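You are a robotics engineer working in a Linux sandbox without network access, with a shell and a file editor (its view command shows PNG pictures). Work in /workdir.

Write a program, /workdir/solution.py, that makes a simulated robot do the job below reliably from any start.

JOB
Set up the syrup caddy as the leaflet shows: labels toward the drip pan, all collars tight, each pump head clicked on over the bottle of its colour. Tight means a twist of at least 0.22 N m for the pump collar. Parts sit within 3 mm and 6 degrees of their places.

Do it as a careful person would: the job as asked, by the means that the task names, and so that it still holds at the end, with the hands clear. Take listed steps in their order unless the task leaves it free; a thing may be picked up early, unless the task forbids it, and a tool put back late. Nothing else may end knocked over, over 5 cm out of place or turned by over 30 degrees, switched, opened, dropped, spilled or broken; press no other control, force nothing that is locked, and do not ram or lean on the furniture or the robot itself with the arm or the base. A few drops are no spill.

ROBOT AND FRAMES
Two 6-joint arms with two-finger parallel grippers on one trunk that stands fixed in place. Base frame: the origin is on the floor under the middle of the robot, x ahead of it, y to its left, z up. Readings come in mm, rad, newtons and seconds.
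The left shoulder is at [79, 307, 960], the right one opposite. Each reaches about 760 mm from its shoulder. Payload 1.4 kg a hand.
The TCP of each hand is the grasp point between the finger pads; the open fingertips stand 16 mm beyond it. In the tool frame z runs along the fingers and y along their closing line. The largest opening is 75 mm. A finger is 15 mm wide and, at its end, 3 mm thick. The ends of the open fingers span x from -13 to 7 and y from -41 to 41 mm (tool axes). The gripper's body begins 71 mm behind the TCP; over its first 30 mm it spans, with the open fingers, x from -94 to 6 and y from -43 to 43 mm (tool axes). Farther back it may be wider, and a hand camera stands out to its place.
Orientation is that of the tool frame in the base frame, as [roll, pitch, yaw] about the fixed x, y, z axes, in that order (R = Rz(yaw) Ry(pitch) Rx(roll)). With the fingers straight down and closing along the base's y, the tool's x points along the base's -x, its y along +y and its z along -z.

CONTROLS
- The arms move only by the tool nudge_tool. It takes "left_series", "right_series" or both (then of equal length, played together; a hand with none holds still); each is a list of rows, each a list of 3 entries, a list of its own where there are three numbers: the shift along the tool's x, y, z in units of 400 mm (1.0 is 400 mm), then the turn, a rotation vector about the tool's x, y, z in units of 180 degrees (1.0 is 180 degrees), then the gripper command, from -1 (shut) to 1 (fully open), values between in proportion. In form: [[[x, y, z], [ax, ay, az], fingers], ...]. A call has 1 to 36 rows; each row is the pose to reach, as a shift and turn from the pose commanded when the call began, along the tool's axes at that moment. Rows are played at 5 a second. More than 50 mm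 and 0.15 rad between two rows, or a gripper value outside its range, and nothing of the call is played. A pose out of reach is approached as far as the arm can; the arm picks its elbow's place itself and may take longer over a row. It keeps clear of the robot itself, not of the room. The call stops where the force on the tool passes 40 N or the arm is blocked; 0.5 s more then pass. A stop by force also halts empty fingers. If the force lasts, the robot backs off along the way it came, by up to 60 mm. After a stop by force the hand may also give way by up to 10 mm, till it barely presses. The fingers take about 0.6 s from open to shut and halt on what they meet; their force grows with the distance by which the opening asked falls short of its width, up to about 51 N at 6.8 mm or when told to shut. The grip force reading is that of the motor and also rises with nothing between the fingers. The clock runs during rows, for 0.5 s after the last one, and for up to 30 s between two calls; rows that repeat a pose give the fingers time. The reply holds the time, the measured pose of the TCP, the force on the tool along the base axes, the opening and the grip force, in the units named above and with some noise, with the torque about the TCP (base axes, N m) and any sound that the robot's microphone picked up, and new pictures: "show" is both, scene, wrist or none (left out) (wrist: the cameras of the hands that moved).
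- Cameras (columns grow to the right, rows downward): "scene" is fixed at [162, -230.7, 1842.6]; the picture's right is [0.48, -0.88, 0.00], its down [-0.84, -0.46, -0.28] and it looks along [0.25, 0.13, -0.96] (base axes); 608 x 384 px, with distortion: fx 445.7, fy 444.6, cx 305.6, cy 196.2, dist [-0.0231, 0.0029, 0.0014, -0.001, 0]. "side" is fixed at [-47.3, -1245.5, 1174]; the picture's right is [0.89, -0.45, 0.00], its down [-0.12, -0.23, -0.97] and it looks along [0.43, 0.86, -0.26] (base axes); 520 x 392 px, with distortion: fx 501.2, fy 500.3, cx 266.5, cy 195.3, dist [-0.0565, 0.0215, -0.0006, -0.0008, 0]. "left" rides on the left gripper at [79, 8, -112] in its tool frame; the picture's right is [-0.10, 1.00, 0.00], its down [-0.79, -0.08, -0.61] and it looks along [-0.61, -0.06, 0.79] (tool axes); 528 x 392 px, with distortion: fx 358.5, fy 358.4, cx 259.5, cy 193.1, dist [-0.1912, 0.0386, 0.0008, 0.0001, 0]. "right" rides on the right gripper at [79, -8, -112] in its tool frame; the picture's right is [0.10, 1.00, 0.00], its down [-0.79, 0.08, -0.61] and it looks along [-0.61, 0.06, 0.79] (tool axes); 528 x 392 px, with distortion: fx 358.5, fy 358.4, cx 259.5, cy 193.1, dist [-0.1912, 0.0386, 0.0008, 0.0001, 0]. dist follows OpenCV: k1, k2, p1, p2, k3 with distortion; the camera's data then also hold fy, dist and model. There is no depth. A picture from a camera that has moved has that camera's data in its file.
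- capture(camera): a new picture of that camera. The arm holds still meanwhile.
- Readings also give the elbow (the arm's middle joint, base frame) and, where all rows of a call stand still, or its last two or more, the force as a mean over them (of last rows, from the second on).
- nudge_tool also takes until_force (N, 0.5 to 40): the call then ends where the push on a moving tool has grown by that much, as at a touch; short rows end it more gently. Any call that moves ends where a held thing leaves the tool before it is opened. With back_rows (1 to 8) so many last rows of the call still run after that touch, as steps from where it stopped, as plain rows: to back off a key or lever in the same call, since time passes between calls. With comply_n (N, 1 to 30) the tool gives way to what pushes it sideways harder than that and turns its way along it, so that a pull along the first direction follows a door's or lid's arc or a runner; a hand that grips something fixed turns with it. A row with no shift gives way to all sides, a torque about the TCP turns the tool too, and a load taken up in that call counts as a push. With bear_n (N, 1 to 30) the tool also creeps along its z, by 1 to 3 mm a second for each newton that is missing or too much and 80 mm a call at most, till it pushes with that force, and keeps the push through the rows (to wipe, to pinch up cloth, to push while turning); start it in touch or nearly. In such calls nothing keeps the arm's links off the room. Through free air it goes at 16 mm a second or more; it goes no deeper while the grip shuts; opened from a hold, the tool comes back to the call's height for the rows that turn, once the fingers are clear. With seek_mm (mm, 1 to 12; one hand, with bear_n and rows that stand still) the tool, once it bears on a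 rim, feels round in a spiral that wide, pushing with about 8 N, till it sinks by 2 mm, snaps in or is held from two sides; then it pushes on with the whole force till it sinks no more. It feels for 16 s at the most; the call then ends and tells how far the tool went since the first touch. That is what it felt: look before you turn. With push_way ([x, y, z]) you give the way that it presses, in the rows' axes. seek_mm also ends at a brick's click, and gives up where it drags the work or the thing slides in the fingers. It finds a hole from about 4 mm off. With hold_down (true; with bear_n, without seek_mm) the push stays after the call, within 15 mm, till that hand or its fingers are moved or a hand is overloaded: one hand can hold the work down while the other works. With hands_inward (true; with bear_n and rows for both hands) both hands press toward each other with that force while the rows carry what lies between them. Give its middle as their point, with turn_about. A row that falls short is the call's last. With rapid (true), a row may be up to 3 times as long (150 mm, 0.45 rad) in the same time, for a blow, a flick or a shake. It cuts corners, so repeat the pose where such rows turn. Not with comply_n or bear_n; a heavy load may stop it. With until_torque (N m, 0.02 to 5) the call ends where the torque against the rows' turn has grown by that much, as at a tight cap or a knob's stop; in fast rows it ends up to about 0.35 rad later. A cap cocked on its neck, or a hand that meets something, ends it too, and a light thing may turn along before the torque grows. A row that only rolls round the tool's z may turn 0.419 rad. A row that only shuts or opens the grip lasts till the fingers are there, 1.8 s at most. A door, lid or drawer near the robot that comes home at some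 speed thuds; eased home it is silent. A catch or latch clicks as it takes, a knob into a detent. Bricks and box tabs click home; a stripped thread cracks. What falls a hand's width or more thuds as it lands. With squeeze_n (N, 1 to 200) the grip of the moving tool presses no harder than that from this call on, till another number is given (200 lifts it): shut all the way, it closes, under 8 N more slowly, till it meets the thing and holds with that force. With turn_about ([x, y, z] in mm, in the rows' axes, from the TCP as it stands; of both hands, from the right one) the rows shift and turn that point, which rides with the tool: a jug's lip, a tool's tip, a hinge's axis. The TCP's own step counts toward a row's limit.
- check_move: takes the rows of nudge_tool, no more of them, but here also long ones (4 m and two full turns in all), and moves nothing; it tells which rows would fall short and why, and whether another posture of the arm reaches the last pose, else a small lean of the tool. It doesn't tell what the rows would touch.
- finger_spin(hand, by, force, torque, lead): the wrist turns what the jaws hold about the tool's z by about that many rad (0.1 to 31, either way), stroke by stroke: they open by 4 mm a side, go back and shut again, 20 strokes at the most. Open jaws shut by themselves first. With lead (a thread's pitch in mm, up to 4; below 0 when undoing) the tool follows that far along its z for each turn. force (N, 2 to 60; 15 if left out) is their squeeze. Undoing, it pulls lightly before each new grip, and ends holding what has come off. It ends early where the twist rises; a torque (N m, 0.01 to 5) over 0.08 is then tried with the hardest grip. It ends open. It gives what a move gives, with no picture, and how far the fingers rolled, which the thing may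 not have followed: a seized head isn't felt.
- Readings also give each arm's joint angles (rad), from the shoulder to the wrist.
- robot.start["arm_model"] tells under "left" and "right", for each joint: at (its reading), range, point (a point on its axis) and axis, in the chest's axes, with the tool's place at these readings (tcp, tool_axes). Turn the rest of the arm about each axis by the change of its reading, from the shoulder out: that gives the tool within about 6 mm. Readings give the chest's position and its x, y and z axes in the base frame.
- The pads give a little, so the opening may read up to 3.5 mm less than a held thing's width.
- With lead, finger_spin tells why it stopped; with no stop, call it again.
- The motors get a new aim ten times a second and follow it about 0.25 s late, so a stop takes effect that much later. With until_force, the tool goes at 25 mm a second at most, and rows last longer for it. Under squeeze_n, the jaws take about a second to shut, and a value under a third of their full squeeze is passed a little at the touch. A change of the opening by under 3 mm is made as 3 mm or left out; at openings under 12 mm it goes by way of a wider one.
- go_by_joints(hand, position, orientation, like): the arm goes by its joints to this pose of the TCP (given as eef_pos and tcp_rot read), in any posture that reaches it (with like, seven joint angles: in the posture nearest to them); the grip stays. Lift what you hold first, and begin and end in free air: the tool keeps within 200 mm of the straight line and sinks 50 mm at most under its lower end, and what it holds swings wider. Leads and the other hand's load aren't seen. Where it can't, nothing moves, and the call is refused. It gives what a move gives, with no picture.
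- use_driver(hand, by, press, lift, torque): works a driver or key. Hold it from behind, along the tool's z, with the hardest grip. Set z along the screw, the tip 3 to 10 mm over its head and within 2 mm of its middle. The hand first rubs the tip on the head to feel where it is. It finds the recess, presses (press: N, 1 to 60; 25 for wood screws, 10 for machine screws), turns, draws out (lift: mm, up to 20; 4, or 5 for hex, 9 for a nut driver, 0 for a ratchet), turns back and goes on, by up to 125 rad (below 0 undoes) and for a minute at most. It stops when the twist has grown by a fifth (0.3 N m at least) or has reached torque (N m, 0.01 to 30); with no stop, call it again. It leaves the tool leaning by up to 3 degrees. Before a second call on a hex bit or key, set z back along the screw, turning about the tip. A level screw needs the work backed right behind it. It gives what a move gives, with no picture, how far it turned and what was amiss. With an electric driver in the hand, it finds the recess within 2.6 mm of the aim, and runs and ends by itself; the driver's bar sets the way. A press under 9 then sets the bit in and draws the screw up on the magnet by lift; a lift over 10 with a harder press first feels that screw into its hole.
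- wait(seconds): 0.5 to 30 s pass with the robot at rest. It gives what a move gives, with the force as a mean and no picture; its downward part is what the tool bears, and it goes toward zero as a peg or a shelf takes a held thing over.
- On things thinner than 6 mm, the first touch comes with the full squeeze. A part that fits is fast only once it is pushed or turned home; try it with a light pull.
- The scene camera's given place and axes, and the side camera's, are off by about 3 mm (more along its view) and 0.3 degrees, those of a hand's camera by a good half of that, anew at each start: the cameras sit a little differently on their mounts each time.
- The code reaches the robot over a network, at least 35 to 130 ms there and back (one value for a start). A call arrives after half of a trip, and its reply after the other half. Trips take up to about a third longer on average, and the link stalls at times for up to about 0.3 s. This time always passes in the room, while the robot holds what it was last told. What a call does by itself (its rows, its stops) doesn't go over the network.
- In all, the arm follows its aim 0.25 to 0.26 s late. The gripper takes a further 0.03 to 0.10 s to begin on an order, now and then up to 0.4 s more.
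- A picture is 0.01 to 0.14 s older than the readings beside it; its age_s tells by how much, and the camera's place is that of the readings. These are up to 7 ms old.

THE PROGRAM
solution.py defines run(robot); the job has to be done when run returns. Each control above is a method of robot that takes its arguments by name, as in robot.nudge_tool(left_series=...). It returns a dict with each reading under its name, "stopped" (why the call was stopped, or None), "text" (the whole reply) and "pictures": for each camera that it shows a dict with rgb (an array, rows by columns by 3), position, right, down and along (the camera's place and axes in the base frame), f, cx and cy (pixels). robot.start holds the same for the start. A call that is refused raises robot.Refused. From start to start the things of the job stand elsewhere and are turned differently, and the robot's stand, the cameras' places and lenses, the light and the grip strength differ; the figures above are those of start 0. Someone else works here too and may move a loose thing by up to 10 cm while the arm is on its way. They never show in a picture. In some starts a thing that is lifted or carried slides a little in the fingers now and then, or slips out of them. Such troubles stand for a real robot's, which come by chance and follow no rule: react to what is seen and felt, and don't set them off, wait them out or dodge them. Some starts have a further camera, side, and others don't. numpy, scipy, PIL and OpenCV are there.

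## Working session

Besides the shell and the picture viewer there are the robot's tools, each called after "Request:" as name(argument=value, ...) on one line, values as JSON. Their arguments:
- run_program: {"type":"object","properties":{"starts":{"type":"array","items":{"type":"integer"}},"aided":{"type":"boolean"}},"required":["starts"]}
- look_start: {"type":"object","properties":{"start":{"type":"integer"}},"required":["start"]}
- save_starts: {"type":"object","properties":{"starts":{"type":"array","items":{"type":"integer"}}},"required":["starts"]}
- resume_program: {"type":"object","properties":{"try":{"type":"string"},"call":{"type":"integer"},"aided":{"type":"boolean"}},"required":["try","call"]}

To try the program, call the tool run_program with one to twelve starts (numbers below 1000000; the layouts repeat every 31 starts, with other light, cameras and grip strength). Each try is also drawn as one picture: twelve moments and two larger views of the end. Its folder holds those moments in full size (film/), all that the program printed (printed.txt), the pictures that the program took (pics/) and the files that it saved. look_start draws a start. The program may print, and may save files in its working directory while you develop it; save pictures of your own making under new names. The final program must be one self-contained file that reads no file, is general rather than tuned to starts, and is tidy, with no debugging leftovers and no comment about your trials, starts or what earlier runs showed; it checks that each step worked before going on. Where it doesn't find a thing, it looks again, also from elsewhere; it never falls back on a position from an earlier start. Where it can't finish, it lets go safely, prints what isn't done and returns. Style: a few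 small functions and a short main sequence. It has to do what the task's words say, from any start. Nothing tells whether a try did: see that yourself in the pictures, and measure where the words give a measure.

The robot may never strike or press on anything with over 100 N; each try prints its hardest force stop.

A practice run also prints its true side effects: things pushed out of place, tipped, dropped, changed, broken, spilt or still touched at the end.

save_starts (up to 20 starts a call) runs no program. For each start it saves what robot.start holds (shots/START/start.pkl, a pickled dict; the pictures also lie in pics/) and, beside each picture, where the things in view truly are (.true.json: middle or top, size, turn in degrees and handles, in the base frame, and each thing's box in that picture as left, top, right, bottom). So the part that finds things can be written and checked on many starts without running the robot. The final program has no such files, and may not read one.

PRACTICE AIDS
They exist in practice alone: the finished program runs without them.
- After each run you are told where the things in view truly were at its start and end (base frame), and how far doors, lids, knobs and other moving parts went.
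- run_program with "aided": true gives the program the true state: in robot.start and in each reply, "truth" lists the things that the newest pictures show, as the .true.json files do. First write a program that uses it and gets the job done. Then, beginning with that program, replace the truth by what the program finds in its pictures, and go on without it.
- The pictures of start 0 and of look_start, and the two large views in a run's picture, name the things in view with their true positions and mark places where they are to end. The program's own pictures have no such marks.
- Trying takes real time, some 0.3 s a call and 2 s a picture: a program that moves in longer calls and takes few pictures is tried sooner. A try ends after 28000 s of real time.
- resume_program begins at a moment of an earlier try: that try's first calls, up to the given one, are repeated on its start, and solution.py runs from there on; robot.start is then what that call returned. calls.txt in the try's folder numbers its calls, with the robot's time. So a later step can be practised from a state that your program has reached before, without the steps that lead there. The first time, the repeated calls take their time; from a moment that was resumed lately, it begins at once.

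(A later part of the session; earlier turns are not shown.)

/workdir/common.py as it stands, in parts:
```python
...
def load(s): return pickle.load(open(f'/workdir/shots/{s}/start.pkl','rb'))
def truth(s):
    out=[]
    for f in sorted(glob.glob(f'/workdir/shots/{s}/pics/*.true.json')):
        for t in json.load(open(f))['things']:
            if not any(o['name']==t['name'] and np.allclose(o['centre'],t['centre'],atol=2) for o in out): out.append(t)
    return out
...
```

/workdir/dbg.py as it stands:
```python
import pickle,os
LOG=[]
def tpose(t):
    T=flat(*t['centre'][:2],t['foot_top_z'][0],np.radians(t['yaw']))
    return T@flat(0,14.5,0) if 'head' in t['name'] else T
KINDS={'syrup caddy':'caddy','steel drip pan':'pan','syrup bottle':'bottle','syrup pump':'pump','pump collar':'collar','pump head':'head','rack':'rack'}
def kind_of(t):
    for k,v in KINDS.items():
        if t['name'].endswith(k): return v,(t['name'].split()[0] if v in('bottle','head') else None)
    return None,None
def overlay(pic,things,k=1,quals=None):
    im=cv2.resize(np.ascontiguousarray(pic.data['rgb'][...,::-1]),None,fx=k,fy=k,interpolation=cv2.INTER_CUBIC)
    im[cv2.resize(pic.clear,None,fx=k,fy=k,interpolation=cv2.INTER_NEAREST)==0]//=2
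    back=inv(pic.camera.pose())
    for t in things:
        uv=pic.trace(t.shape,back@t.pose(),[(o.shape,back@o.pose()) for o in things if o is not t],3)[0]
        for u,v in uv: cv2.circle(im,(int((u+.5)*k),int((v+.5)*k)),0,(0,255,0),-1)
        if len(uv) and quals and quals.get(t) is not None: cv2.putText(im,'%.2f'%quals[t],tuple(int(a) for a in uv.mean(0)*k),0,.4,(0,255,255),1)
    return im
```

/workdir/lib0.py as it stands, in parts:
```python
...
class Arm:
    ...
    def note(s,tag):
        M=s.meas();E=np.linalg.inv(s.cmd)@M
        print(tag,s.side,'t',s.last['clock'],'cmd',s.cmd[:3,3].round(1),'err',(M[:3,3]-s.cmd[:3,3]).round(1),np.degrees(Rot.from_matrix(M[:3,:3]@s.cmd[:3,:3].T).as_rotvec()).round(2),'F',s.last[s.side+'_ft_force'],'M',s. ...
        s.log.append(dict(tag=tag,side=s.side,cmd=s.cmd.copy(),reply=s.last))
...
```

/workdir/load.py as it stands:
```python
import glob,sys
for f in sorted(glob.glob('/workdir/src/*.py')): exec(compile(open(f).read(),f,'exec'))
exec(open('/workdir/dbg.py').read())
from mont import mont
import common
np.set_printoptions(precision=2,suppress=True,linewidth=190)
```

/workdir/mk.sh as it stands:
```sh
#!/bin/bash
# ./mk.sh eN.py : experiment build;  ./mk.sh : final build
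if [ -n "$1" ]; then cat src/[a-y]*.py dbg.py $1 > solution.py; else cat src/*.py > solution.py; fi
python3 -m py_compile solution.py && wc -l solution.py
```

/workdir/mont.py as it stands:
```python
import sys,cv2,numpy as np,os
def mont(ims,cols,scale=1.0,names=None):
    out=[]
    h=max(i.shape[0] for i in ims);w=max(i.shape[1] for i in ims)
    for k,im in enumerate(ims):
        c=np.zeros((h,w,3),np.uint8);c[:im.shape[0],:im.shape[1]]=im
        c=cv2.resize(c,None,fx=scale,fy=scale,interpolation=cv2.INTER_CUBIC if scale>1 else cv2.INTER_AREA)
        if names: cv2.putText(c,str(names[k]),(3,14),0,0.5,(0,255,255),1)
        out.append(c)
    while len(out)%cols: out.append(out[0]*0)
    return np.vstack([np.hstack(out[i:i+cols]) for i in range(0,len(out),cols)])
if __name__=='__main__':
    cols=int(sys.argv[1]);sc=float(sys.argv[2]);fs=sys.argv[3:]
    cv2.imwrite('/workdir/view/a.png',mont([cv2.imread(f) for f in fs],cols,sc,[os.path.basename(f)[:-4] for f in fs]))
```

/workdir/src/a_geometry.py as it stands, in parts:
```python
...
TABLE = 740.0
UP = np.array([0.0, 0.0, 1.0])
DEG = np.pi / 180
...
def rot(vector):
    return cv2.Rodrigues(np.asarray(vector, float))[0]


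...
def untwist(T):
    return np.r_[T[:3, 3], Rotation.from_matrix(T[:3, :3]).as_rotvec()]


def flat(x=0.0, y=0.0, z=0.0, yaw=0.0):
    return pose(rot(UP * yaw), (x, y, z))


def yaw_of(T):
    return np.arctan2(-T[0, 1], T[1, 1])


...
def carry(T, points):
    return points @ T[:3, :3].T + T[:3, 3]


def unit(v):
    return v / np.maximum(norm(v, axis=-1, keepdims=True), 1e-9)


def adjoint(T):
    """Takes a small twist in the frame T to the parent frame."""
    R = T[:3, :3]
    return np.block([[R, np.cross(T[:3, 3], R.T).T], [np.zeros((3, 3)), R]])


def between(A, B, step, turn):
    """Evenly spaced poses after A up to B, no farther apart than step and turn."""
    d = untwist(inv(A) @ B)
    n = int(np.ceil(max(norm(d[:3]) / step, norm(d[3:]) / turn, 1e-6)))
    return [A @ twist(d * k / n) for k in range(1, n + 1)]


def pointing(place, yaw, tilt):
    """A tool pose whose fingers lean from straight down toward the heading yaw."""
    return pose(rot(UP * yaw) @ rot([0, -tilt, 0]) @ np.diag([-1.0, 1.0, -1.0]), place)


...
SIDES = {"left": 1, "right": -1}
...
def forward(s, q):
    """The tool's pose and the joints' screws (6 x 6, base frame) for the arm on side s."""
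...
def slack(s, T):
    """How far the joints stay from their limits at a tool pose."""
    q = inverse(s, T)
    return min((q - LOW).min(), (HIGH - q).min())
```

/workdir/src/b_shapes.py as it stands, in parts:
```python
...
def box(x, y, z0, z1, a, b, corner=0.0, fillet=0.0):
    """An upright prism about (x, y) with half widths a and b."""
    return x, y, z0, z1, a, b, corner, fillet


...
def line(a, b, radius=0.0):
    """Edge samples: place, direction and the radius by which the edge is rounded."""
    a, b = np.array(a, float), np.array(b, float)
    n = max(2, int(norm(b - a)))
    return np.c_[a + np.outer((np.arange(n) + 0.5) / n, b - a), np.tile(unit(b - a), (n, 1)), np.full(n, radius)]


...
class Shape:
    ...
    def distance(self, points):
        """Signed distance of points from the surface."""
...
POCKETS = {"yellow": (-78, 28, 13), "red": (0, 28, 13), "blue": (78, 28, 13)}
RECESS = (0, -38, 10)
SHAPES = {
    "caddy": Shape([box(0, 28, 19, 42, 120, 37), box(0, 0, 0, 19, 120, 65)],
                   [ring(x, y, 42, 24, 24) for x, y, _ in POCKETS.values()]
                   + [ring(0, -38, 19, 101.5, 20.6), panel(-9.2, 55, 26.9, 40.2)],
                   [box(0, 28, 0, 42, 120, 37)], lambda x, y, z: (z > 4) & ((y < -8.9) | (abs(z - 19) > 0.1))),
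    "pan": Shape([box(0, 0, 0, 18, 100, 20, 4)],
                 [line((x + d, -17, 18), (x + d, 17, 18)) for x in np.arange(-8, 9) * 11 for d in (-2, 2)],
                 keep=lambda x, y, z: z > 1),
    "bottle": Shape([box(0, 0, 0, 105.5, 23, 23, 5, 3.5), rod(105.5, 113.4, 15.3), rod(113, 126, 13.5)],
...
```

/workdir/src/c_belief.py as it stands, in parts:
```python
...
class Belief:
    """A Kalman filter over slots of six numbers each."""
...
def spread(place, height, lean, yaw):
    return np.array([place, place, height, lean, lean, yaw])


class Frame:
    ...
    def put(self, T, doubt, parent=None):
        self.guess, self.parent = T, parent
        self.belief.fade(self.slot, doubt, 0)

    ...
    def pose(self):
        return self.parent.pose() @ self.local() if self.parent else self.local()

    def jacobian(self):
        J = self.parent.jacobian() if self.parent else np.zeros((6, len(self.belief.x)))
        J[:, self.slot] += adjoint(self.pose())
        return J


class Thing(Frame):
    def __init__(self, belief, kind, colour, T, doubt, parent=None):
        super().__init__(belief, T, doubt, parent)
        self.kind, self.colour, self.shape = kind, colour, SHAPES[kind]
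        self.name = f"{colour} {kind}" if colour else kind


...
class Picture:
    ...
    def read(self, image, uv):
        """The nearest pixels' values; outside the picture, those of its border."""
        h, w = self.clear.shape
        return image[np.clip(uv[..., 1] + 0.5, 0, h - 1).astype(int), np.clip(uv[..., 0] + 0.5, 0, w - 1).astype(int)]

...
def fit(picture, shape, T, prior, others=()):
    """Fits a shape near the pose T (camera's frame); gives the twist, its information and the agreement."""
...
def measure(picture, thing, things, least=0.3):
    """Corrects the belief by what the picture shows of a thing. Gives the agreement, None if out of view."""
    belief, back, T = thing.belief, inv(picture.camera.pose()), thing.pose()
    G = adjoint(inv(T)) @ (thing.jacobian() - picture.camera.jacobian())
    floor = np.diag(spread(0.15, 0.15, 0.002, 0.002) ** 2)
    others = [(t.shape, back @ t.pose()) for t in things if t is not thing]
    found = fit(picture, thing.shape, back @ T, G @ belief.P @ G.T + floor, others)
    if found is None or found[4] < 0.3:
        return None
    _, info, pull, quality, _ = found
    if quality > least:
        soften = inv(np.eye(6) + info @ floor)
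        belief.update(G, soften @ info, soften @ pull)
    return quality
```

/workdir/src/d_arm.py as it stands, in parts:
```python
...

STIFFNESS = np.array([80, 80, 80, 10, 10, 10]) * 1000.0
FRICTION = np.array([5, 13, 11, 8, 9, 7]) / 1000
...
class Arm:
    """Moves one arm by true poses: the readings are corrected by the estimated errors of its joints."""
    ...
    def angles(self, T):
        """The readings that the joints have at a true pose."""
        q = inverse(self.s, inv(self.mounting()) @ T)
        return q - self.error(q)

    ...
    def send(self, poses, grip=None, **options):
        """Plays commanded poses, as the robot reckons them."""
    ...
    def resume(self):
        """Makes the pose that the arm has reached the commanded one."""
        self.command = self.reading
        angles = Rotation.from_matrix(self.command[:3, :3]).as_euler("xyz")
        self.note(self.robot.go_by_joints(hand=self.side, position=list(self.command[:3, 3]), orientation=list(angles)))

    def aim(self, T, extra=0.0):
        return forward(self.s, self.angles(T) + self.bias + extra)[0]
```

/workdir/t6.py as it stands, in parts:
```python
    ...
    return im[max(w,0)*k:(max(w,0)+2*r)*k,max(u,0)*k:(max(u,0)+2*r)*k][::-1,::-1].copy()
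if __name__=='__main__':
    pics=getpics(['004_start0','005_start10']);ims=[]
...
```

View /workdir/view/a.png

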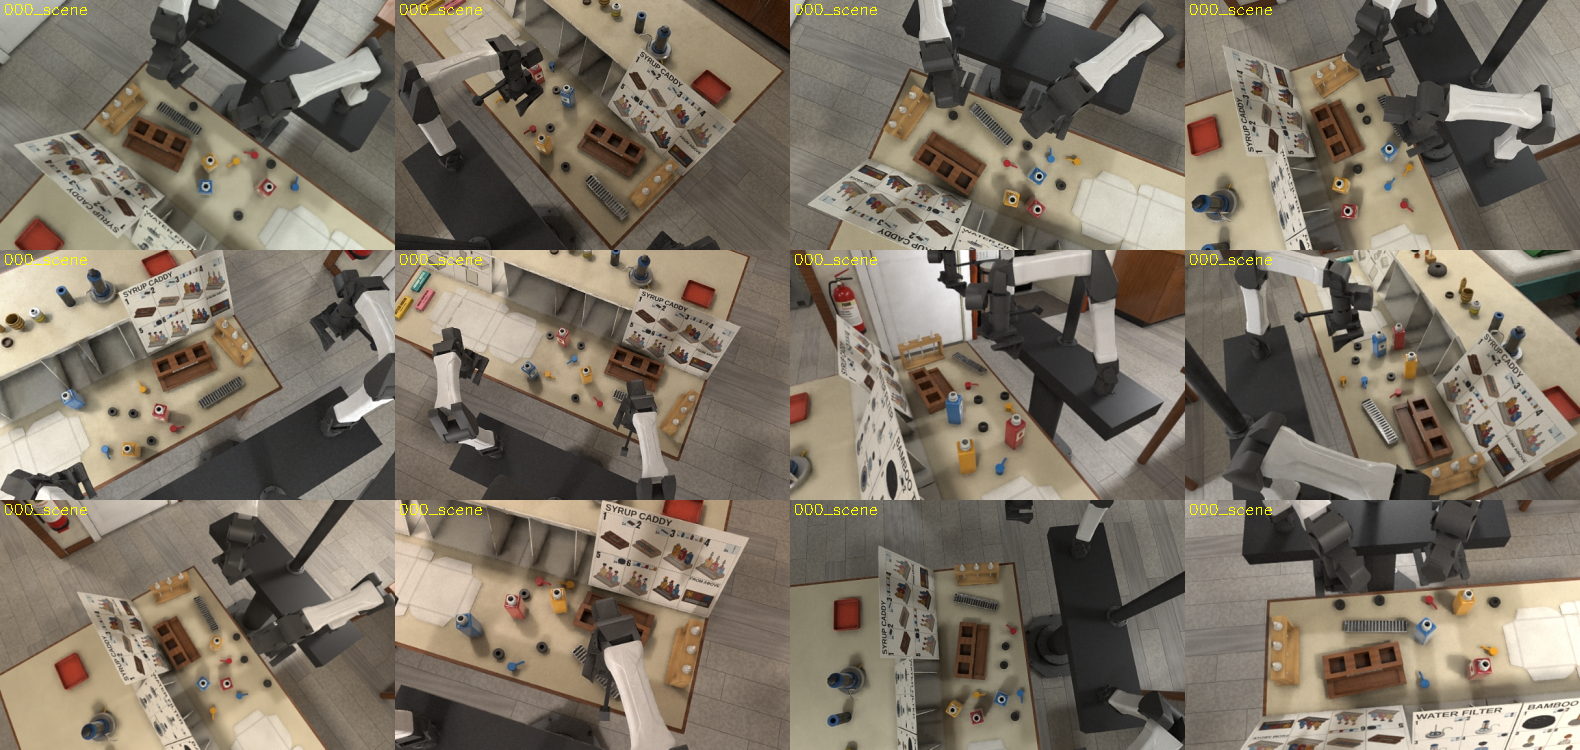

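```bash
cd /workdir && cat > src/e_plan.py <<'E'
# ---------------------------------------------------------------- planning

TIP = np.array([1.0, 0.0, 16.0])
FINGER_BALLS = np.array([[4, 1.5, 14, 2], [-2, 1.5, 14, 2], [3, 3, 2, 3], [-13, 3, 2, 3], [2, 4, -10, 4],
                         [-23, 4, -10, 4], [-1, 7, -25, 7], [-33, 7, -25, 7], [-4, 10, -42, 10], [-24, 10, -42, 10],
                         [-46, 10, -42, 10], [-6, 12, -58, 12], [-30, 12, -58, 12], [-60, 12, -60, 12],
                         [-84, 12, -66, 12]], float)
HAND_BALLS = np.array([[x, y, -84, 16] for x in (-10, -44, -78) for y in (-32, 0, 32)]
                      + [[-44, 0, z, 42] for z in (-120, -160, -200, -240)]
                      + [[79, 0, -112, 25], [45, 0, -112, 12], [15, 0, -112, 12]], float)
TIP_HEIGHT = {"pan": 8, "bottle": 68, "pump": 107, "collar": 4.5, "head": 11}
GRIP_WIDTH = {"pan": 40, "bottle": 46, "pump": 14, "collar": 35.5, "head": 27}
GRIP_ROOM = {"pan": 16, "bottle": 20, "pump": 18, "collar": 16, "head": 16}
TURNS = {"pan": 2, "bottle": 1, "pump": 24, "collar": 24, "head": 1}
WAY_IN = {"pan": 20, "bottle": 38, "pump": 108, "collar": 32, "head": 22}


def hand_balls(opening):
    """Balls (x, y, z, radius) that fill the hand, in the tool's frame."""
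    finger = FINGER_BALLS + [0, opening / 2, 0, 0]
    return np.vstack([finger, finger * [1, -1, 1, 1], HAND_BALLS])


def load_balls(thing, T):
    """Balls that fill a thing which has the pose T in the tool's frame."""
    balls = []
    for x, y, z0, z1, a, b, _, _ in thing.shape.solids:
        r = min(a, b, (z1 - z0) / 2, 8)
        spans = [np.linspace(m - h + r, m + h - r, int((h - r) / 8 + 1.8)) for m, h in
                 ((x, a), (y, b), ((z0 + z1) / 2, (z1 - z0) / 2))]
        grid = np.stack(np.meshgrid(*spans), -1).reshape(-1, 3)
        balls.append(np.c_[carry(T, grid), np.full(len(grid), r)])
    return np.vstack(balls)


def clearance(obstacles, poses, balls, most=40.0):
    """For each tool pose, the least gap between the balls and the obstacles (shape, pose)."""
    points = np.stack([carry(T, balls[:, :3]) for T in poses])
    gaps = np.full(points.shape[:2], most)
    radii = np.broadcast_to(balls[:, 3], gaps.shape)
    for shape, T in obstacles:
        local = carry(inv(T), points)
        near = norm(local - shape.middle, axis=-1) < shape.radius + radii + most
        if near.any():
            gaps[near] = np.minimum(gaps[near], shape.distance(local[near]) - radii[near])
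    return gaps.min(1)


def by_tip(place, yaw, tilt):
    """The tool pose that has the finger tips at a place."""
    return pointing(place, yaw, tilt) @ pose(None, -TIP)


def shifted(T, by):
    return pose(None, by) @ T


def backed_off(T, by):
    """The tool pose drawn back and up."""
    return shifted(T, by * unit(0.4 * UP - T[:3, 2]))


def grasps(kind):
    """The tool poses, in a part's frame, in which it can be held."""
    yaws = {"bottle": (0, 90, 180, 270), "head": (90, 270, 60, 120, 240, 300)}.get(kind, (0,))
    shifts = (0, -20, 20, -40, 40) if kind == "pan" else (0,)
    return [by_tip((x, 0, TIP_HEIGHT[kind]), yaw * DEG, tilt * DEG)
            for tilt in range(0, 55, 5) for yaw in yaws for x in shifts]


def strain(s, poses):
    """A cost that grows toward the ends of the arm's reach."""
    least = min(slack(s, T) for T in poses)
    return 0.25 / least if least > 0.1 else np.inf


def stance(s, thing, grasp, place, rise, obstacles, opening):
    """The cheapest way (cost, pose of the part) to hold a part at a place and draw it up by rise."""
    turns = TURNS[thing.kind]
    places = [place @ flat(yaw=2 * np.pi * k / turns) for k in range(turns)]
    costs = [strain(s, [P @ grasp, shifted(P @ grasp, UP * rise), backed_off(P @ grasp, 55)]) for P in places]
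    best = np.inf, None
    for k in np.argsort(costs):
        if costs[k] >= best[0]:
            break
        T = places[k] @ grasp
        path = [T, shifted(T, UP * rise / 2), backed_off(T, 25), backed_off(T, 55)]
        gap = clearance(obstacles, path, hand_balls(opening)).min()
        if gap > 0.5 and costs[k] + 4 / (gap + 1) < best[0]:
            best = costs[k] + 4 / (gap + 1), places[k]
    return best


E
cat > t13.py <<'E'
from load import *
import time
def layout(s):
    B=Belief();things=[]
    for t in common.truth(s):
        k,c=kind_of(t)
        if k: things.append(Thing(B,k,c,tpose(t),spread(4,.3,.002,.04)))
    return things
def goal(t,C,colour):
    if t.kind=='pan': return C@flat(*RECESS)
    return C@flat(*POCKETS[colour])@flat(0,0,{'bottle':0,'pump':26,'collar':115,'head':150}[t.kind])
if __name__=='__main__':
  for s in range(31):
    things=layout(s);C=[t for t in things if t.kind=='caddy'][0].pose();out=[];t0=time.time()
    for kind in ('pan','bottle','pump','collar','head'):
        ts=[t for t in things if t.kind==kind];o=''
        if kind=='pump': ts.sort(key=lambda t:t.pose()[0,3])
        for i,t in enumerate(ts):
            colour=t.colour or list(POCKETS)[i];P=goal(t,C,colour);obst=[(x.shape,x.pose()) for x in things if x is not t]
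            pk={};pl={}
            for side,sg in SIDES.items():
                for j,G in enumerate(grasps(kind)):
                    pk[side,j]=stance(sg,t,G,t.pose(),108 if kind=='pump' else 30,obst,GRIP_WIDTH[kind]+GRIP_ROOM[kind])[0]
                    pl[side,j]=stance(sg,t,G,P,WAY_IN[kind],obst,GRIP_WIDTH[kind]+(3 if kind=='pan' else 8))[0]
            tilt=lambda j:round(np.degrees(np.arccos(-grasps(kind)[j][2,2])))
            def f(d):
                ks=[k for k in d if d[k]<np.inf]
                if not ks: return '---'
                k=min(ks,key=lambda k:tilt(k[1]));return '%s%02d'%(k[0][0],tilt(k[1]))
            o+=f(pk)+'>'+f(pl)+('*' if min(pk[k]+pl[k] for k in pk)<np.inf else ' ')
            t.put(P,np.ones(6))
        out.append(o)
    print('%2d'%s,'|'.join(out))
E
time python3 t13.py
```

```text
 0 r00>--- |r15>r15*l15>r10 l30>r10 |r15>r30*r20>r25*r35>r25*|l00>r20*r00>r15*r00>r15*|l00>r25*l00>r20*l00>r20*
 1 r00>--- |l15>r15*l00>r10 l30>r15*|r10>r25*r20>r25*r35>r30*|l00>r15*l15>r15*r00>r20*|l00>r20*l00>r20 l00>r20 
 2 r00>--- |l30>r25*l00>r20*l00>r15 |r00>r35*r10>r35*r15>r30*|l00>r30*l00>r25*l00>r20*|l00>r30*l20>r25 l00>r25 
 3 r00>--- |l00>l20*l00>r30*l00>r25 |r10>l30*r20>l40*r30>r35*|l00>l20*l00>r30*l00>r30*|l00>l25*l00>l35*l25>r30*
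 4 r00>--- |l00>r25*l00>r10 l00>r00 |r00>r35*r00>r25*r10>r20*|l00>r25*l00>r15*l00>r10*|l00>r30*l00>r20*l00>r15 
 5 l00>--- |l20>l40*l15>r25 l00>r20 |r00>r45*r00>r35*r15>r30*|l00>l40*l00>r30*r00>r20*|l00>r40*l00>r30 l00>r25*
 6 l00>--- |l15>r20*l00>r10 l00>r00 |r00>r30*r00>r25*r15>r25*|l00>r20*l00>r15*l00>r15*|l00>r25*l00>r20*l00>r20*
 7 l00>--- |l20>l30*l20>r30*l00>r25 |r00>l40*r10>r40*r20>r35*|l00>l30*l00>r30*r00>r25*|l00>l30 l00>r35*l00>r30*
 8 r00>--- |l00>r00*l20>r00*r10>r00*|r00>r20*r15>r20*r25>r20*|l00>r15*l00>r10*l00>r10*|l00>r20*l00>r15*l00>r15*
 9 r00>--- |l20>r10*l00>r00*l15>r00 |r00>r25*r00>r20*r15>r15*|l00>r15*l00>r00*l00>r00*|l00>r20 l00>r15*l00>r10 
10 l00>--- |l00>l25 l00>l30*l25>r25 |r10>l35*r20>l40*r30>r35*|l00>l25*l00>l30*l00>r25*|l00>l30 l00>l35*l00>r30*
11 r00>--- |l00>l50 l20>r40 l00>r35 |r00>--- r15>r50*r20>r45*|l20>l45*l25>r45 l00>r35*|l00>l50*l00>r45 l05>r40 
12 r00>--- |l00>r30 l00>r25*l00>r20 |r10>r40*r15>r35*r30>r35*|l00>l35*l00>r25*l00>r25*|l00>l35*l00>r30*l00>r25 
13 r00>--- |l00>r00*l15>r05 l20>r20*|r10>r15*r15>r20*r30>r30*|l00>r00*l00>r10*l00>r20*|l00>r10*l25>r15 l00>r25 
14 l00>--- |l45>r30 l00>r30 l00>r30*|r00>r45*r10>r40*r20>r40*|l00>r35*l00>r35 l00>r30*|l00>r40 l20>r35*l00>r35 
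15 r00>--- |l50>r30 l00>r30 l20>r30 |r00>r45*r15>r40*r25>r40*|l00>r35*l00>r35 l00>r35*|l00>r40*l00>r35*l20>r35 
16 r00>--- |r30>r15*l00>r15 r00>r15 |r15>r30*r20>r30*r35>r30*|l00>r20*l00>r20*l00>r20*|l35>r25*l00>r25*l00>r25 
17 l00>--- |l25>r20*l20>r00 l00>r00 |r10>r30*r15>r25*r30>r20*|l00>r20*l00>r15*l00>r15*|l00>r25*l15>r20*l00>r15*
18 r00>--- |l10>r35*l00>r25 l05>r20 |r00>r40*r00>r35*r10>r30*|l00>r35*l00>r25*l00>r20*|l00>r35*l00>r30*l00>r25 
19 r00>--- |l05>r30*l30>r20 l00>r15*|r00>r40*r15>r35*r25>r30*|l00>r30*l00>r25*l20>r20 |l00>r35 l00>r25*l00>r25 
20 l00>--- |l00>l45 l00>l50 l25>r40 |r00>l50 r15>--- r25>r50*|l00>l45*l00>l50*l00>r40*|l30>l45 l00>r50 l00>r45 
21 l00>--- |l20>r00 l00>r15*l00>l25*|r00>r20*r15>r30*r20>r35*|l00>r10*l00>r20*l00>r25*|l35>r15 l25>r20 l00>l30*
22 l00>--- |l00>l35*l00>r30 l00>r20 |r00>l45*r10>r40*r15>r35*|l00>l35*l00>r30*l00>r25*|r00>l40*l00>r35*l00>r30 
23 r00>--- |l15>r30*l15>r20 l00>r00*|r00>r40*r00>r30*r10>r25*|l00>r30*l00>r20*l00>r15*|l00>r30 l00>r25*l00>r20*
24 r00>--- |l00>r00 l00>r00 l00>r00*|r00>r20*r00>r20*r15>r15*|r00>r10*l00>r00*l00>r00*|l00>r15 l00>r15 l00>r15*
25 r00>--- |r30>r35*l35>r30 l30>r30 |r00>r45*r10>r40*r20>r40*|l00>r35*l00>r35*l00>r30*|l00>r40 l00>r35 l00>r35*
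26 r00>--- |l35>l25 l10>l30 l00>l35 |r00>l40 r15>l40*r25>r40*|l00>l30*l00>l30*l00>l35*|l05>l30*l00>l35 l00>r35*
27 l00>--- |l00>l20*l00>r00 l25>r00 |r00>l35*r00>r25*r15>r20*|l00>l25*l00>r15*l00>r10*|l00>l25*l00>r20*l00>r15*
28 l00>--- |l00>r05*l00>r00 l00>r00 |r00>r20*r00>r15*r00>r15*|l00>r10*l00>r00*l00>r00*|l00>r15*l00>r10*l00>r10*
29 l00>--- |l00>r00*l15>r15 l00>l20 |r00>r25*r10>r25*r15>l35*|l00>r15*l00>r15*l00>l25*|l00>r20 l00>r20*l25>l25 
30 r00>--- |r05>r00*l20>r00 r00>r05*|r15>r15*r20>r15*r30>r20*|l00>r00*l00>r00*l00>r10*|l00>r10*l25>r15*l00>r15*
real	1m10.345s
user	1m9.987s
sys	0m0.038s
```

```bash
cd /workdir && sed -i 's/TIP_HEIGHT = {"pan": 8,/TIP_HEIGHT = {"pan": 12.5,/' src/e_plan.py && sed -i "s/for kind in ('pan','bottle','pump','collar','head'):/for kind in sys.argv[1:]:/" t13.py && python3 t13.py pan | paste - - - - - -
```

```text
 0 r00>r00*	 1 r00>--- 	 2 r00>r00*	 3 r00>r00*	 4 r00>r00*	 5 l00>r00*
 6 l00>r00*	 7 l00>r00*	 8 r00>r00*	 9 r00>r00*	10 l00>l00*	11 r00>--- 
12 r00>r00*	13 r00>r10*	14 l00>r00*	15 r00>--- 	16 r00>r00*	17 l00>r00*
18 r00>r00*	19 r00>r00*	20 l00>--- 	21 l00>--- 	22 l00>r00*	23 r00>r00*
24 r00>r00*	25 r00>r00*	26 r00>l00*	27 l00>r00*	28 l00>r00*	29 l00>--- 
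30 r00>r00*					
```

```bash
cd /workdir && python3 - <<'E'
s=open('src/c_belief.py').read()
s=s.replace('''class Thing(Frame):''','''    def relative(self, other):
        """The pose in another frame, and how a small twist of it depends on the belief."""
        T = self.pose()
        return inv(other.pose()) @ T, adjoint(inv(T)) @ (self.jacobian() - other.jacobian())


class Thing(Frame):''').replace("        return J\n\n\n    def relative","        return J\n\n    def relative")
s=s.replace('''    belief, back, T = thing.belief, inv(picture.camera.pose()), thing.pose()
    G = adjoint(inv(T)) @ (thing.jacobian() - picture.camera.jacobian())
''','''    belief, back = thing.belief, inv(picture.camera.pose())
    T, G = thing.relative(picture.camera)
''').replace("fit(picture, thing.shape, back @ T, G","fit(picture, thing.shape, T, G")
open('src/c_belief.py','w').write(s)
s=open('src/b_shapes.py').read()
s=s.replace('''                 [line((x + d, -17, 18), (x + d, 17, 18)) for x in np.arange(-8, 9) * 11 for d in (-2, 2)],
                 keep=lambda x, y, z: z > 1),''','''                 keep=lambda x, y, z: z > 1),''').replace("100, 20, 4)],\n                 keep","100, 20, 4)], keep")
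open('src/b_shapes.py','w').write(s)
s=open('src/d_arm.py').read()
s=s.replace('''    def aim(self, T, extra=0.0):
        return forward(self.s, self.angles(T) + self.bias + extra)[0]
''','''    def aim(self, T, extra=0.0):
        return forward(self.s, self.angles(T) + self.bias + extra)[0]

    def spring(self, T, force=(0, 0, 0), torque=(0, 0, 0)):
        """The joint offsets that make the finger tips press so, in N and N m along the base's axes."""
        screws = forward(self.s, self.angles(T))[1]
        return screws.T @ np.r_[force, np.cross(carry(T, TIP), force) + np.multiply(torque, 1000)] / STIFFNESS

    def glide(self, poses, step=30.0, grip=None, **options):
        """Goes through true poses along straight lines."""
        rows, last = [], self.command
        for T in poses:
            rows += between(last, self.aim(T), step, step / 280) + [self.aim(T)]
            last = rows[-1]
        self.send(rows, grip, **options)

    def shake(self, T, extra=0.0, size=1.0):
        """Rows that work the joints free of their friction about a pose."""
        return [self.aim(T, extra + size * FRICTION * a) for a in (1.2, -1, 0.8, -0.6, 0.4, -0.2, 0)]

    def miss(self, T, point):
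        return carry(T, point) - carry(self.pose(), point)

    def settle(self, T, point=TIP, within=1.0, tries=4):
        """Brings a point of the tool's frame to where it is at the pose T."""
        for _ in range(tries):
            self.send(between(self.command, self.aim(T), 8, 0.04)[:-1] + self.shake(T))
            if norm(self.miss(T, point) * [1, 1, 0.5]) < within:
                break
            self.bias = np.clip(self.bias + 0.5 * (self.angles(T) - self.q - self.play), -0.03, 0.03)

    def fingers(self, opening, **options):
        self.send([self.command] * 2, min(opening / 37.5 - 1, 1), **options)
''')
open('src/d_arm.py','w').write(s)
E
cat > src/f_cell.py <<'E'
# ---------------------------------------------------------------- the robot at the table

TABLE_TOP = Shape([box(600, 0, TABLE - 100, TABLE, 500, 900)])
LEAFLET = Shape([box(0, 0, 0, 280, 10, 260)])


class Failed(Exception):
    """A step did not work."""


class Cell:
    def __init__(self, robot):
        self.robot, self.belief, self.things = robot, Belief(), []
        self.arms = [Arm(robot, side, self.belief) for side in SIDES]
        self.active = None

    def all(self, kind):
        return [t for t in self.things if t.kind == kind]

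    def obstacles(self, *without):
        found = [(t.shape, t.pose()) for t in self.things if t not in without]
        for caddy in self.all("caddy"):
            found.append((LEAFLET, pose(rot([0, 0.25, 0]), caddy.pose()[:3, 3] + [160, -80, 0])))
        return found + [(TABLE_TOP, np.eye(4))]

    def look(self, arm):
        """Takes a hand picture and measures everything in it."""
        picture = arm.picture()
        return {thing: measure(picture, thing, self.things) for thing in self.things}

    def route(self, arm, goal):
        """Poses through which the hand and its load get to the goal with room to spare."""
        start, balls = arm.pose(), hand_balls(arm.opening)
        if arm.held:
            balls = np.vstack([balls, load_balls(arm.held, arm.held.local())])
        obstacles = self.obstacles(arm.held)
        ends = clearance(obstacles, [start, goal], balls)

        def leg(A, B):
            path = between(A, B, 12, 0.06)
            if min(slack(arm.s, T) for T in path[::2]) < min(0.06, slack(arm.s, start) - 0.01):
                return np.inf
            places = np.array([T[:3, 3] for T in path])
            need = np.minimum(22, np.minimum(*[gap - 2 + 0.25 * norm(places - T[:3, 3], axis=1)
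                                               for gap, T in zip(ends, (start, goal))]))
            return len(path) + 30 * max(0, (need - clearance(obstacles, path, balls)).max())

        def raised(T):
            inward = unit(np.r_[[60, 300 * arm.s] - T[:2, 3], 0])
            ways = [shifted(T, UP * up + inward * back) for up in (0, 40, 80, 130, 190) for back in (0, 60, 130)]
            return [W for W in ways if slack(arm.s, W) > 0.06]

        direct = leg(start, goal)
        if direct <= len(between(start, goal, 12, 0.06)):
            return [goal]
        outs = sorted(((leg(start, A), A) for A in raised(start)), key=lambda v: v[0])
        ins = sorted(((leg(B, goal), B) for B in raised(goal)), key=lambda v: v[0])
        homes = [flat(330, 230 * arm.s, z, -0.25 * arm.s - yaw_of(goal)) @ pose(goal[:3, :3]) for z in (960, 1030)]
        best = direct, [goal]
        for a, A in outs:
            for b, B in ins:
                for via in [[]] + [[H] for H in homes]:
                    stops = [A] + via + [B]
                    if a + b + sum(norm(P[:3, 3] - Q[:3, 3]) / 12 for P, Q in zip(stops, stops[1:])) < best[0] - 3:
                        cost = a + b + sum(leg(P, Q) for P, Q in zip(stops, stops[1:]))
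                        best = min(best, (cost, stops + [goal]), key=lambda v: v[0])
        if best[0] > 400:
            raise Failed("no free way for the hand")
        return best[1]

    def park(self, arm):
        arm.glide(self.route(arm, pointing((200, 480 * arm.s, 1010), 50 * DEG * arm.s, 0)), 45)

    def travel(self, arm, goal, opening=None):
        if self.active not in (None, arm):
            self.park(self.active)
        self.active = arm
        if opening is not None and abs(opening - arm.opening) > 2:
            arm.fingers(opening)
        arm.bias *= 0.5
        arm.glide(self.route(arm, goal), 25 if arm.held else 40)

    def holds(self, thing, place, rise, room, options=None):
        """The ways (cost, arm, grasp, pose of the part) to hold a part at a place, the cheapest first."""
        obstacles, found = self.obstacles(thing), []
        for arm, k in options or [(arm, k) for arm in self.arms for k in range(len(GRASPS[thing.kind]))]:
            grasp = GRASPS[thing.kind][k]
            cost, turned = stance(arm.s, thing, grasp, place, rise, obstacles, GRIP_WIDTH[thing.kind] + room)
            if turned is not None:
                found.append((cost + awkwardness(grasp), arm, k, turned))
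        return sorted(found, key=lambda v: v[0])

    def free_spots(self, thing):
        """Places on the table, between the parts, where one can be set down for a new grip."""
        grid = np.array([[x, y, TABLE + 10] for x in range(280, 500, 20) for y in range(-260, 261, 20)], float)
        room = np.min([shape.distance(carry(inv(T), grid)) for shape, T in self.obstacles(thing)[:-1]], axis=0)
        cost = np.abs(grid[:, 0] - 380) + 0.5 * np.abs(grid[:, 1]) - 3 * np.minimum(room, 80)
        cost[(room < thing.shape.solids[:, 4:6].max() + 20) | ~self.on_table(grid)] = np.inf
        spots = []
        while len(spots) < 5 and cost.min() < np.inf:
            spots.append(grid[cost.argmin()])
            cost[norm(grid - spots[-1], axis=1) < 60] = np.inf
        return spots

    def on_table(self, points):
        return points[:, 0] > min(t.guess[0, 3] for t in self.things if t.parent is None)

    def next_move(self, thing, goal):
        """Arm, grasp and the part's poses at both ends; the last is a spot on the way where one grip won't do."""
        kind = thing.kind
        picks = self.holds(thing, thing.pose(), 108 if kind == "pump" else 25, GRIP_ROOM[kind])
        puts = self.holds(thing, goal, WAY_IN[kind], 3 if kind == "pan" else 8)
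        plans = [(a + b, arm, k, P, Q, True) for a, arm, k, P in picks for b, other, j, Q in puts
                 if (other, j) == (arm, k)]
        if kind != "pump" and picks and puts and min([p[0] for p in plans] + [99]) > picks[0][0] + puts[0][0] + 3:
            firsts, seconds = ({(arm, k): (cost, P) for cost, arm, k, P in found[:24]} for found in (picks, puts))
            for x, y, _ in self.free_spots(thing):
                for yaw in np.arange(0, 360 if TURNS[kind] < 24 else 1, 30) * DEG:
                    spot = flat(x, y, TABLE, yaw)
                    again = [c + seconds[arm, k][0] for c, arm, k, _ in self.holds(thing, spot, 25, GRIP_ROOM[kind], seconds)]
                    for c, arm, k, Q in self.holds(thing, spot, 25, 14, firsts):
                        cost = firsts[arm, k][0] + c + min(again + [30]) + 1
                        plans.append((cost, arm, k, firsts[arm, k][1], Q, False))
                if plans and min(p[0] for p in plans) < picks[0][0] + puts[0][0] + 4:
                    break
        if not plans:
            raise Failed(f"no way to reach the {thing.name} or its place")
        cost, arm, k, P, Q, last = min(plans, key=lambda v: v[0])
        return arm, GRASPS[kind][k], P, Q, last, cost


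E
python3 - <<'E'
s=open('/workdir/src/e_plan.py').read()
s=s.replace('''def strain(s, poses):''','''GRASPS = {kind: grasps(kind) for kind in TIP_HEIGHT}


def awkwardness(grasp):
    """A cost for steep leans and for grips off the middle."""
    return (np.arccos(min(-grasp[2, 2], 1)) - 0.2) ** 2 * 2 + norm(carry(grasp, TIP)[:2]) / 40


def strain(s, poses):''')
open('/workdir/src/e_plan.py','w').write(s)
E
cat > t14.py <<'E'
from load import *
from t13 import goal
import time
def cell_of(s):
    class R: start=common.load(s)
    c=Cell(R)
    for t in common.truth(s):
        k,col=kind_of(t)
        if k: c.things.append(Thing(c.belief,k,col,tpose(t),spread(4,.3,.002,.04)))
    return c
if __name__=='__main__':
  for s in range(int(sys.argv[1]),31,2):
    c=cell_of(s);C=c.all('caddy')[0].pose();out=[];t0=time.time()
    for kind in ('pan','bottle','pump','collar','head'):
        ts=c.all(kind);o=''
        if kind=='pump': ts.sort(key=lambda t:t.pose()[0,3])
        for i,t in enumerate(ts):
            P=goal(t,C,t.colour or list(POCKETS)[i]);o+=' '
            try:
              for n in range(4):
                arm,G,_,Q,last,cost=c.next_move(t,P);t.put(Q,np.ones(6));o+='%s%d'%(arm.side[0],round(np.degrees(np.arccos(-G[2,2]))))
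                if last: o+='(%d)'%cost;break
            except Failed: o+='---'
            t.put(P,np.ones(6))
        out.append(o)
    print('%2d'%s,'|'.join(out),'%.0fs'%(time.time()-t0),flush=True)
E
export OMP_NUM_THREADS=1 OPENBLAS_NUM_THREADS=1; (python3 t14.py 0 > view/g1.txt & python3 t14.py 1 > view/g2.txt; wait); sort -n view/g1.txt view/g2.txt
```

```text
Traceback (most recent call last):
Traceback (most recent call last):
  File "/workdir/t14.py", line 1, in <module>
    from load import *
  File "/workdir/load.py", line 2, in <module>
    for f in sorted(glob.glob('/workdir/src/*.py')): exec(compile(open(f).read(),f,'exec'))
                                                     ~~~~^^^^^^^^^^^^^^^^^^^^^^^^^^^^^^^^^^
  File "/workdir/src/d_arm.py", line 13, in <module>
    class Arm:
  File "/workdir/src/d_arm.py", line 108, in Arm
    def settle(self, T, point=TIP, within=1.0, tries=4):
                              ^^^
NameError: name 'TIP' is not defined
  File "/workdir/t14.py", line 1, in <module>
    from load import *
  File "/workdir/load.py", line 2, in <module>
    for f in sorted(glob.glob('/workdir/src/*.py')): exec(compile(open(f).read(),f,'exec'))
                                                     ~~~~^^^^^^^^^^^^^^^^^^^^^^^^^^^^^^^^^^
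  File "/workdir/src/d_arm.py", line 13, in <module>
    class Arm:
    ...<103 lines>...
            self.send([self.command] * 2, min(opening / 37.5 - 1, 1), **options)
  File "/workdir/src/d_arm.py", line 108, in Arm
    def settle(self, T, point=TIP, within=1.0, tries=4):
                              ^^^
NameError: name 'TIP' is not defined
```

```bash
cd /workdir && sed -i '/^TIP = np.array/d' src/e_plan.py && sed -i 's/^STIFFNESS = /TIP = np.array([1.0, 0.0, 16.0])\nSTIFFNESS = /' src/d_arm.py && export OMP_NUM_THREADS=1 OPENBLAS_NUM_THREADS=1; (python3 t14.py 0 > view/g1.txt & python3 t14.py 1 > view/g2.txt; wait); sort -n view/g1.txt view/g2.txt
```

```text
 0  r10(2)| r35(2) l20r30(2) l35r35(1)| r35(2) r30(2) r35(2)| r25(2) r20(2) r20(2)| r40(2) r25(1) r25(1) 2s
 1  ---| r40(2) l20r20(1) l50(4)| r30(2) r30(2) r35(3)| r35(3) l20r20(2) r20(2)| r30(2) l15r25(1) l15r25(1) 3s
 2  r15(2)| l50(3) r45(2) l20r25(1)| r40(2) r35(2) r35(2)| l40(4) r25(2) r25(2)| l15r35(2) l25r30(1) l15r30(1) 3s
 3  r20(2)| l25(1) l40(2) l20r30(1)| r45(3) r40(3) r40(3)| l25(2) l35(3) r40(3)| l30(1) l40(2) l50(3) 2s
 4  r10(2)| l35(1) l20r20(1) l20r20(1)| r35(2) r30(1) r30(1)| l35(3) r25(2) r20(2)| r30(1) r30(1) l15r25(1) 3s
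 5  r20(2)| l40(2) l25r30(1) l20r25(1)| r50(4) r40(3) r35(2)| l45(4) r30(2) r25(2)| l45(3) l20r35(2) r45(2) 3s
 6  r15(2)| r30(1) l20r20(1) l15r20(1)| r35(2) r30(1) r30(1)| l40(3) r45(4) r20(2)| r30(1) r25(1) r45(2) 2s
 7  r20(2)| l35(1) l45(2) l15r30(1)| r50(4) r40(3) r40(3)| l30(2) l40(3) r30(2)| l10l35(2) l50(3) r45(3) 3s
 8  r10(2)| r35(1) r35(2) r15(2)| r30(2) r30(2) r30(2)| r20(2) r20(2) r20(2)| r25(1) r25(1) r25(1) 2s
 9  r10(2)| r40(1) l40(2) l25r15(1)| r30(2) r25(2) r25(2)| r25(2) r30(2) l50(4)| l15r25(1) r25(1) l10r25(1) 3s
10  l20(2)| l15l30(1) l35(1) l30l40(2)| l50(4) r45(3) r40(2)| l30(2) l35(3) l40(3)| l15l35(2) l35(2) l45(2) 2s
11  ---| l25l50(2) l30r45(2) l20r40(2)| --- r50(4) r50(4)| l50(4) l25r45(4) r40(3)| l50(3) l15r45(3) --- 3s
12  r15(3)| l25r35(1) l25r30(1) l25r25(1)| r45(3) r40(3) r35(2)| l35(3) r30(2) r25(2)| l45(3) r35(2) --- 3s
13  r20(3)| r30(1) l20r20(1) r35(1)| r25(1) r30(1) r35(2)| r30(2) l45(4) l40(3)| r20(1) --- --- 2s
14  r20(4)| l50r35(1) l25r35(1) r45(2)| r45(3) r45(2) r45(2)| r35(3) l15r35(3) r35(3)| l10r40(2) r50(3) l15r40(2) 3s
15  ---| l50r35(1) l30r35(1) l40r35(1)| r45(3) r45(2) r45(2)| l50(4) l15r35(3) r50(5)| r40(2) r40(2) --- 2s
16  r10(2)| r35(1) l25r20(1) r20r25(1)| r35(2) r35(2) r35(2)| r30(2) r25(2) r35(3)| r50(3) r30(1) l20r30(1) 3s
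17  r15(2)| l45(2) l25r20(1) l20r20(1)| r35(2) r30(2) r30(2)| r40(3) l10r20(2) r30(2)| r30(1) r30(1) r25(1) 3s
18  r15(2)| l45(2) l20r30(1) l20r25(1)| r45(3) r40(3) r35(2)| l40(3) l50(5) r35(3)| r40(2) r35(2) l10r30(1) 3s
19  r20(2)| l45(2) l30r40(2) r25(1)| r45(2) r35(2) r35(2)| r35(3) r25(2) l25r25(2)| l15r35(2) r30(2) --- 3s
20  ---| l20l45(2) l20r50(3) l30r40(2)| --- --- r50(4)| l45(4) r50(4) r45(4)| l30l50(3) l20r50(3) --- 3s
21  ---| l25r20(1) l40(2) l45(3)| r30(2) r30(2) r40(3)| r35(3) r25(2) l30(2)| l40r25(1) l30r25(1) l35(2) 3s
22  r20(2)| r45(2) l15r35(2) l20r30(1)| r50(4) r40(3) r40(3)| l40(3) l45(4) r30(2)| l40(2) l50(3) l15r30(1) 3s
23  r15(2)| r35(1) l25r25(1) r45(2)| r40(3) r35(2) r30(2)| r30(2) r25(2) r20(2)| l15r35(2) r30(1) r30(2) 3s
24  r10(2)| l15r30(1) l20r30(1) r25(1)| r30(1) r25(1) r30(1)| r20(2) r20(2) r20(2)| l15r25(1) r10r25(1) r20(2) 4s
25  r20(3)| r45(2) l35r35(1) l35r10r30(1)| r45(3) r45(3) r40(3)| r40(3) r35(3) r40(3)| l20r45(2) l20r40(2) r40(2) 3s
26  r25(5)| l45l30(1) l15l30(1) l25l40(2)| --- r50(5) r45(3)| l30(2) l35(3) r35(3)| l35(2) r15l40(2) l40(3) 3s
27  r15(2)| l30(1) l20r20(1) l30r20(1)| r35(2) r30(2) r30(2)| l25(2) l35(3) r40(3)| l30(2) r30(1) r35(2) 3s
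28  r10(2)| r20(1) l20r20(1) l20r20(1)| r25(2) r25(2) r25(2)| r25(2) r20(2) r35(3)| r30(1) l45(3) r40(2) 3s
29  ---| r45(2) l25r30(1) l20l30(1)| r30(2) r30(2) r35(2)| l50(4) r20(2) l25(2)| l15r25(1) r30(1) l30l30(2) 3s
30  r10(2)| r20(1) l25r15(1) r15(1)| r25(1) r30(1) r35(2)| r15(2) r20(2) r20(2)| r25(1) r30(2) r25(1) 3s
```

```bash
cd /workdir && cat > src/g_steps.py <<'E'
# ---------------------------------------------------------------- handling a part

SQUEEZE = {"pan": 30, "bottle": 40, "pump": 30, "collar": 30, "head": 40}


def line_up(cell, arm, target, point=TIP, within=1.0, tries=3):
    """Settles at the pose that target() gives, looking again until the pictures agree."""
    for _ in range(tries):
        arm.settle(target(), point, within)
        seen = cell.look(arm)
        if norm(arm.miss(target(), point)[:2]) < within:
            break
    return seen


def take_hold(arm, thing, turn):
    """Lets a gripped part ride on the hand: the pads have centred it and set it upright between them."""
    T = inv(arm.pose()) @ thing.pose() @ turn
    axis = unit(T[:3, 2] * [1, 0, 1])
    T[:3, :3] = rot(np.cross(T[:3, 2], axis)) @ T[:3, :3]
    if thing.kind in ("pan", "bottle"):
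        T = T @ flat(yaw=-((np.arctan2(-T[1, 0], T[1, 1]) * -1 + np.pi / 4) % (np.pi / 2) - np.pi / 4))
    T[1, 3] = 0
    thing.put(T, spread(1.5, 1.5, 0.015, 0.03), arm)
    arm.held = thing


def pick(cell, arm, thing, grasp, turned):
    turn = inv(thing.pose()) @ turned
    width = GRIP_WIDTH[thing.kind]

    def target():
        return thing.pose() @ turn @ grasp

    cell.travel(arm, backed_off(target(), 55), width + GRIP_ROOM[thing.kind])
    cell.look(arm)
    line_up(cell, arm, lambda: backed_off(target(), 28), within=2.0)
    arm.settle(target(), within=1.5)
    arm.fingers(0, squeeze_n=SQUEEZE[thing.kind])
    if not width - 6 < arm.opening < width + 3:
        raise Failed(f"the fingers missed the {thing.name}")
    take_hold(arm, thing, turn)
    cell.look(arm)
    arm.glide([shifted(arm.pose(), UP * (108 if thing.kind == "pump" else 25))], 10)
    cell.look(arm)


def let_go(cell, arm, parent, T, doubt, room=12):
    thing, arm.held = arm.held, None
    arm.fingers(arm.opening + room)
    thing.put(T, doubt, parent)
    arm.glide([backed_off(arm.pose(), 55)], 12)
    cell.look(arm)


def set_down(cell, arm, spot):
    thing = arm.held
    T = spot @ inv(thing.local())
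    cell.travel(arm, shifted(T, UP * 25))
    cell.look(arm)
    T = spot @ inv(thing.local())
    arm.settle(shifted(T, UP * 4), within=3)
    arm.settle(shifted(T, UP * -3), within=9)
    P = thing.pose()
    let_go(cell, arm, None, flat(*P[:2, 3], TABLE, yaw_of(P)), spread(2, 0.3, 0.002, 0.04), 16)


def fetch(cell, thing, goal):
    """Gets a part into a grip in which it can be put at the goal; gives the arm and the turn it will have there."""
    for _ in range(4):
        arm, grasp, turned, end, last, _ = cell.next_move(thing, goal())
        say('move', thing.name, arm.side, last, 'tilt', np.degrees(np.arccos(-grasp[2, 2])).round(), 'yaws', np.degrees([yaw_of(turned @ grasp), yaw_of(end @ grasp)]).round(), end[:3, 3].round())
        turn = inv(goal()) @ end
        pick(cell, arm, thing, grasp, turned)
        if last:
            return arm, turn
        set_down(cell, arm, end)
    raise Failed(f"no grip found for the {thing.name}")


E
cat >> dbg.py <<'E'
class Spy:
    """wraps the robot: logs every call"""
    def __init__(s,robot):
        s.r=robot;s.start=robot.start;s.Refused=robot.Refused;s.n=0;s.truth=robot.start.get('truth',[]);s.clock=0
    def __getattr__(s,name):
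        def call(**kw):
            r=getattr(s.r,name)(**kw);s.n+=1
            if r.get('truth'): s.truth=r['truth']
            s.clock=r.get('clock',s.clock)
            extra=[l for l in r.get('text','').split('\n') if any(w in l.lower() for w in('sound','heard','click','thud','crack'))]
            if r.get('stopped') or extra: say('!!',name,r.get('stopped'),extra)
            s.text=r.get('text');return r
        return call
SPY=[None];OUT=[]
def say(*a):
    with np.printoptions(precision=1,suppress=True,linewidth=200):
        line=' '.join('%.2f'%v if isinstance(v,float) else str(v) for v in a)
    with open('say.txt','a') as f: f.write('[%d %.0fs] '%(SPY[0].n,SPY[0].clock)+line+'\n' if SPY[0] else line+'\n')
def true_of(t):
    c=[x for x in SPY[0].truth if kind_of(x)==(t.kind,t.colour) and 'size' in x]
    if not c: return None
    m=carry(t.pose(),np.array([0,-14.5*(t.kind=='head'),{'pump':67}.get(t.kind,t.shape.middle[2])]));x=min(c,key=lambda x:norm(x['centre']-m))
    return x,m
def report(t,tag=''):
    r=true_of(t)
    if r is None: return say(tag,t.name,'no truth')
    x,m=r;T=t.pose();say(tag,t.name,'true',x['centre'],'z',x['foot_top_z'],'yaw',x['yaw'],'tilt',x['tilt'],'| est-true',m-x['centre'],'yaw %.1f tilt %.1f'%(np.degrees(yaw_of(T)),np.degrees(np.arccos(min(1,T[2,2])))))
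def spy_on(robot):
    SPY[0]=Spy(robot);look=Cell.look;os.makedirs('o',exist_ok=True);pic=Arm.picture;last=[None]
    def picture(a): last[0]=pic(a);return last[0]
    def look2(c,arm,*a,**k):
        q=look(c,arm,*a,**k);cv2.imwrite('o/%04d.jpg'%SPY[0].n,overlay(last[0],c.things,2,q),[1,85])
        if arm.held: report(arm.held,'  look q=%s w=%.1f'%(q.get(arm.held) and round(float(q[arm.held]),2),arm.opening))
        return q
    Arm.picture=picture;Cell.look=look2
    return SPY[0]
def aided_cell(robot):
    c=Cell(robot)
    for a in c.arms: a.resume();c.park(a)
    tr=robot.capture(camera='scene')['truth'];rng=np.random.default_rng(0)
    for t in tr:
        k,col=kind_of(t)
        if k: c.things.append(Thing(c.belief,k,col,tpose(t),spread(3,.3,.002,.03)))
    c.things.sort(key=lambda t:list(SHAPES).index(t.kind))
    return c
def viewpoint(s,target,yaw,tilt,dist,up=18):
    T=pointing((0,0,0),yaw,tilt);a=(37.6-up)*DEG
    T[:3,3]=target-T[:3,:3]@(np.array([79,8*s,-112])+dist*np.array([-np.sin(a),0,np.cos(a)]));return T
def calibrate(c):
    C=c.all('caddy')[0].pose()[:3,3]
    for a in c.arms:
        h=np.arctan2(C[1]-300*a.s,C[0]-60)
        for dy in(0,-.7,.7):
            for tilt in np.arange(10,60,5)*DEG:
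                T=viewpoint(a.s,C,h+dy,tilt,380)
                if slack(a.s,T)>.15: c.travel(a,T);c.look(a);break
        say(a.side,c.belief.x[a.zero]*1000)
def state(arm,tag):
    r=arm.reply;s=arm.side;say(tag,'tip',carry(arm.pose(),TIP),'lag',carry(arm.command,TIP)-carry(arm.reading,TIP),'F',r[s+'_ft_force'],'M',r[s+'_moment'],'w',arm.opening,r[s+'_gripper_force'])
E
cat > e6.py <<'E'
def insert(cell,arm,seat,hover,low=np.zeros(3)):
    thing=arm.held
    target=lambda h: seat()@flat(z=h)@inv(thing.local())
    cell.travel(arm,target(hover+12));cell.look(arm)
    for attempt in range(3):
        line_up(cell,arm,lambda:target(hover),carry(thing.local(),low),.8,4)
        say('hover miss',untwist(inv(seat())@thing.pose())*[1,1,1,57,57,57])
        T=target(-4);rows=between(arm.command,arm.aim(T),3,.1)
        arm.send(rows+arm.shake(T));d=untwist(inv(seat())@thing.pose())*[1,1,1,57,57,57];say('down',d);state(arm,'down');cell.look(arm)
        if d[2]<3: return True
def run(robot):
    robot=spy_on(robot);c=aided_cell(robot);calibrate(c);caddy=c.all('caddy')[0]
    pan=c.all('pan')[0]
    arm,turn=fetch(c,pan,lambda:caddy.pose()@flat(*RECESS))
    insert(c,arm,lambda:caddy.pose()@flat(*RECESS)@turn,14)
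    let_go(c,arm,caddy,flat(*RECESS)@turn,spread(1,2,.005,.01),5);report(pan);report(caddy)
    for b in c.all('bottle'):
        P=flat(*POCKETS[b.colour])
        arm,turn=fetch(c,b,lambda:caddy.pose()@P)
        insert(c,arm,lambda:caddy.pose()@P,34)
        let_go(c,arm,caddy,P,spread(.7,1.5,.005,.01));report(b);report(caddy)
E
./mk.sh e6.py
```

```text
978 solution.py
```

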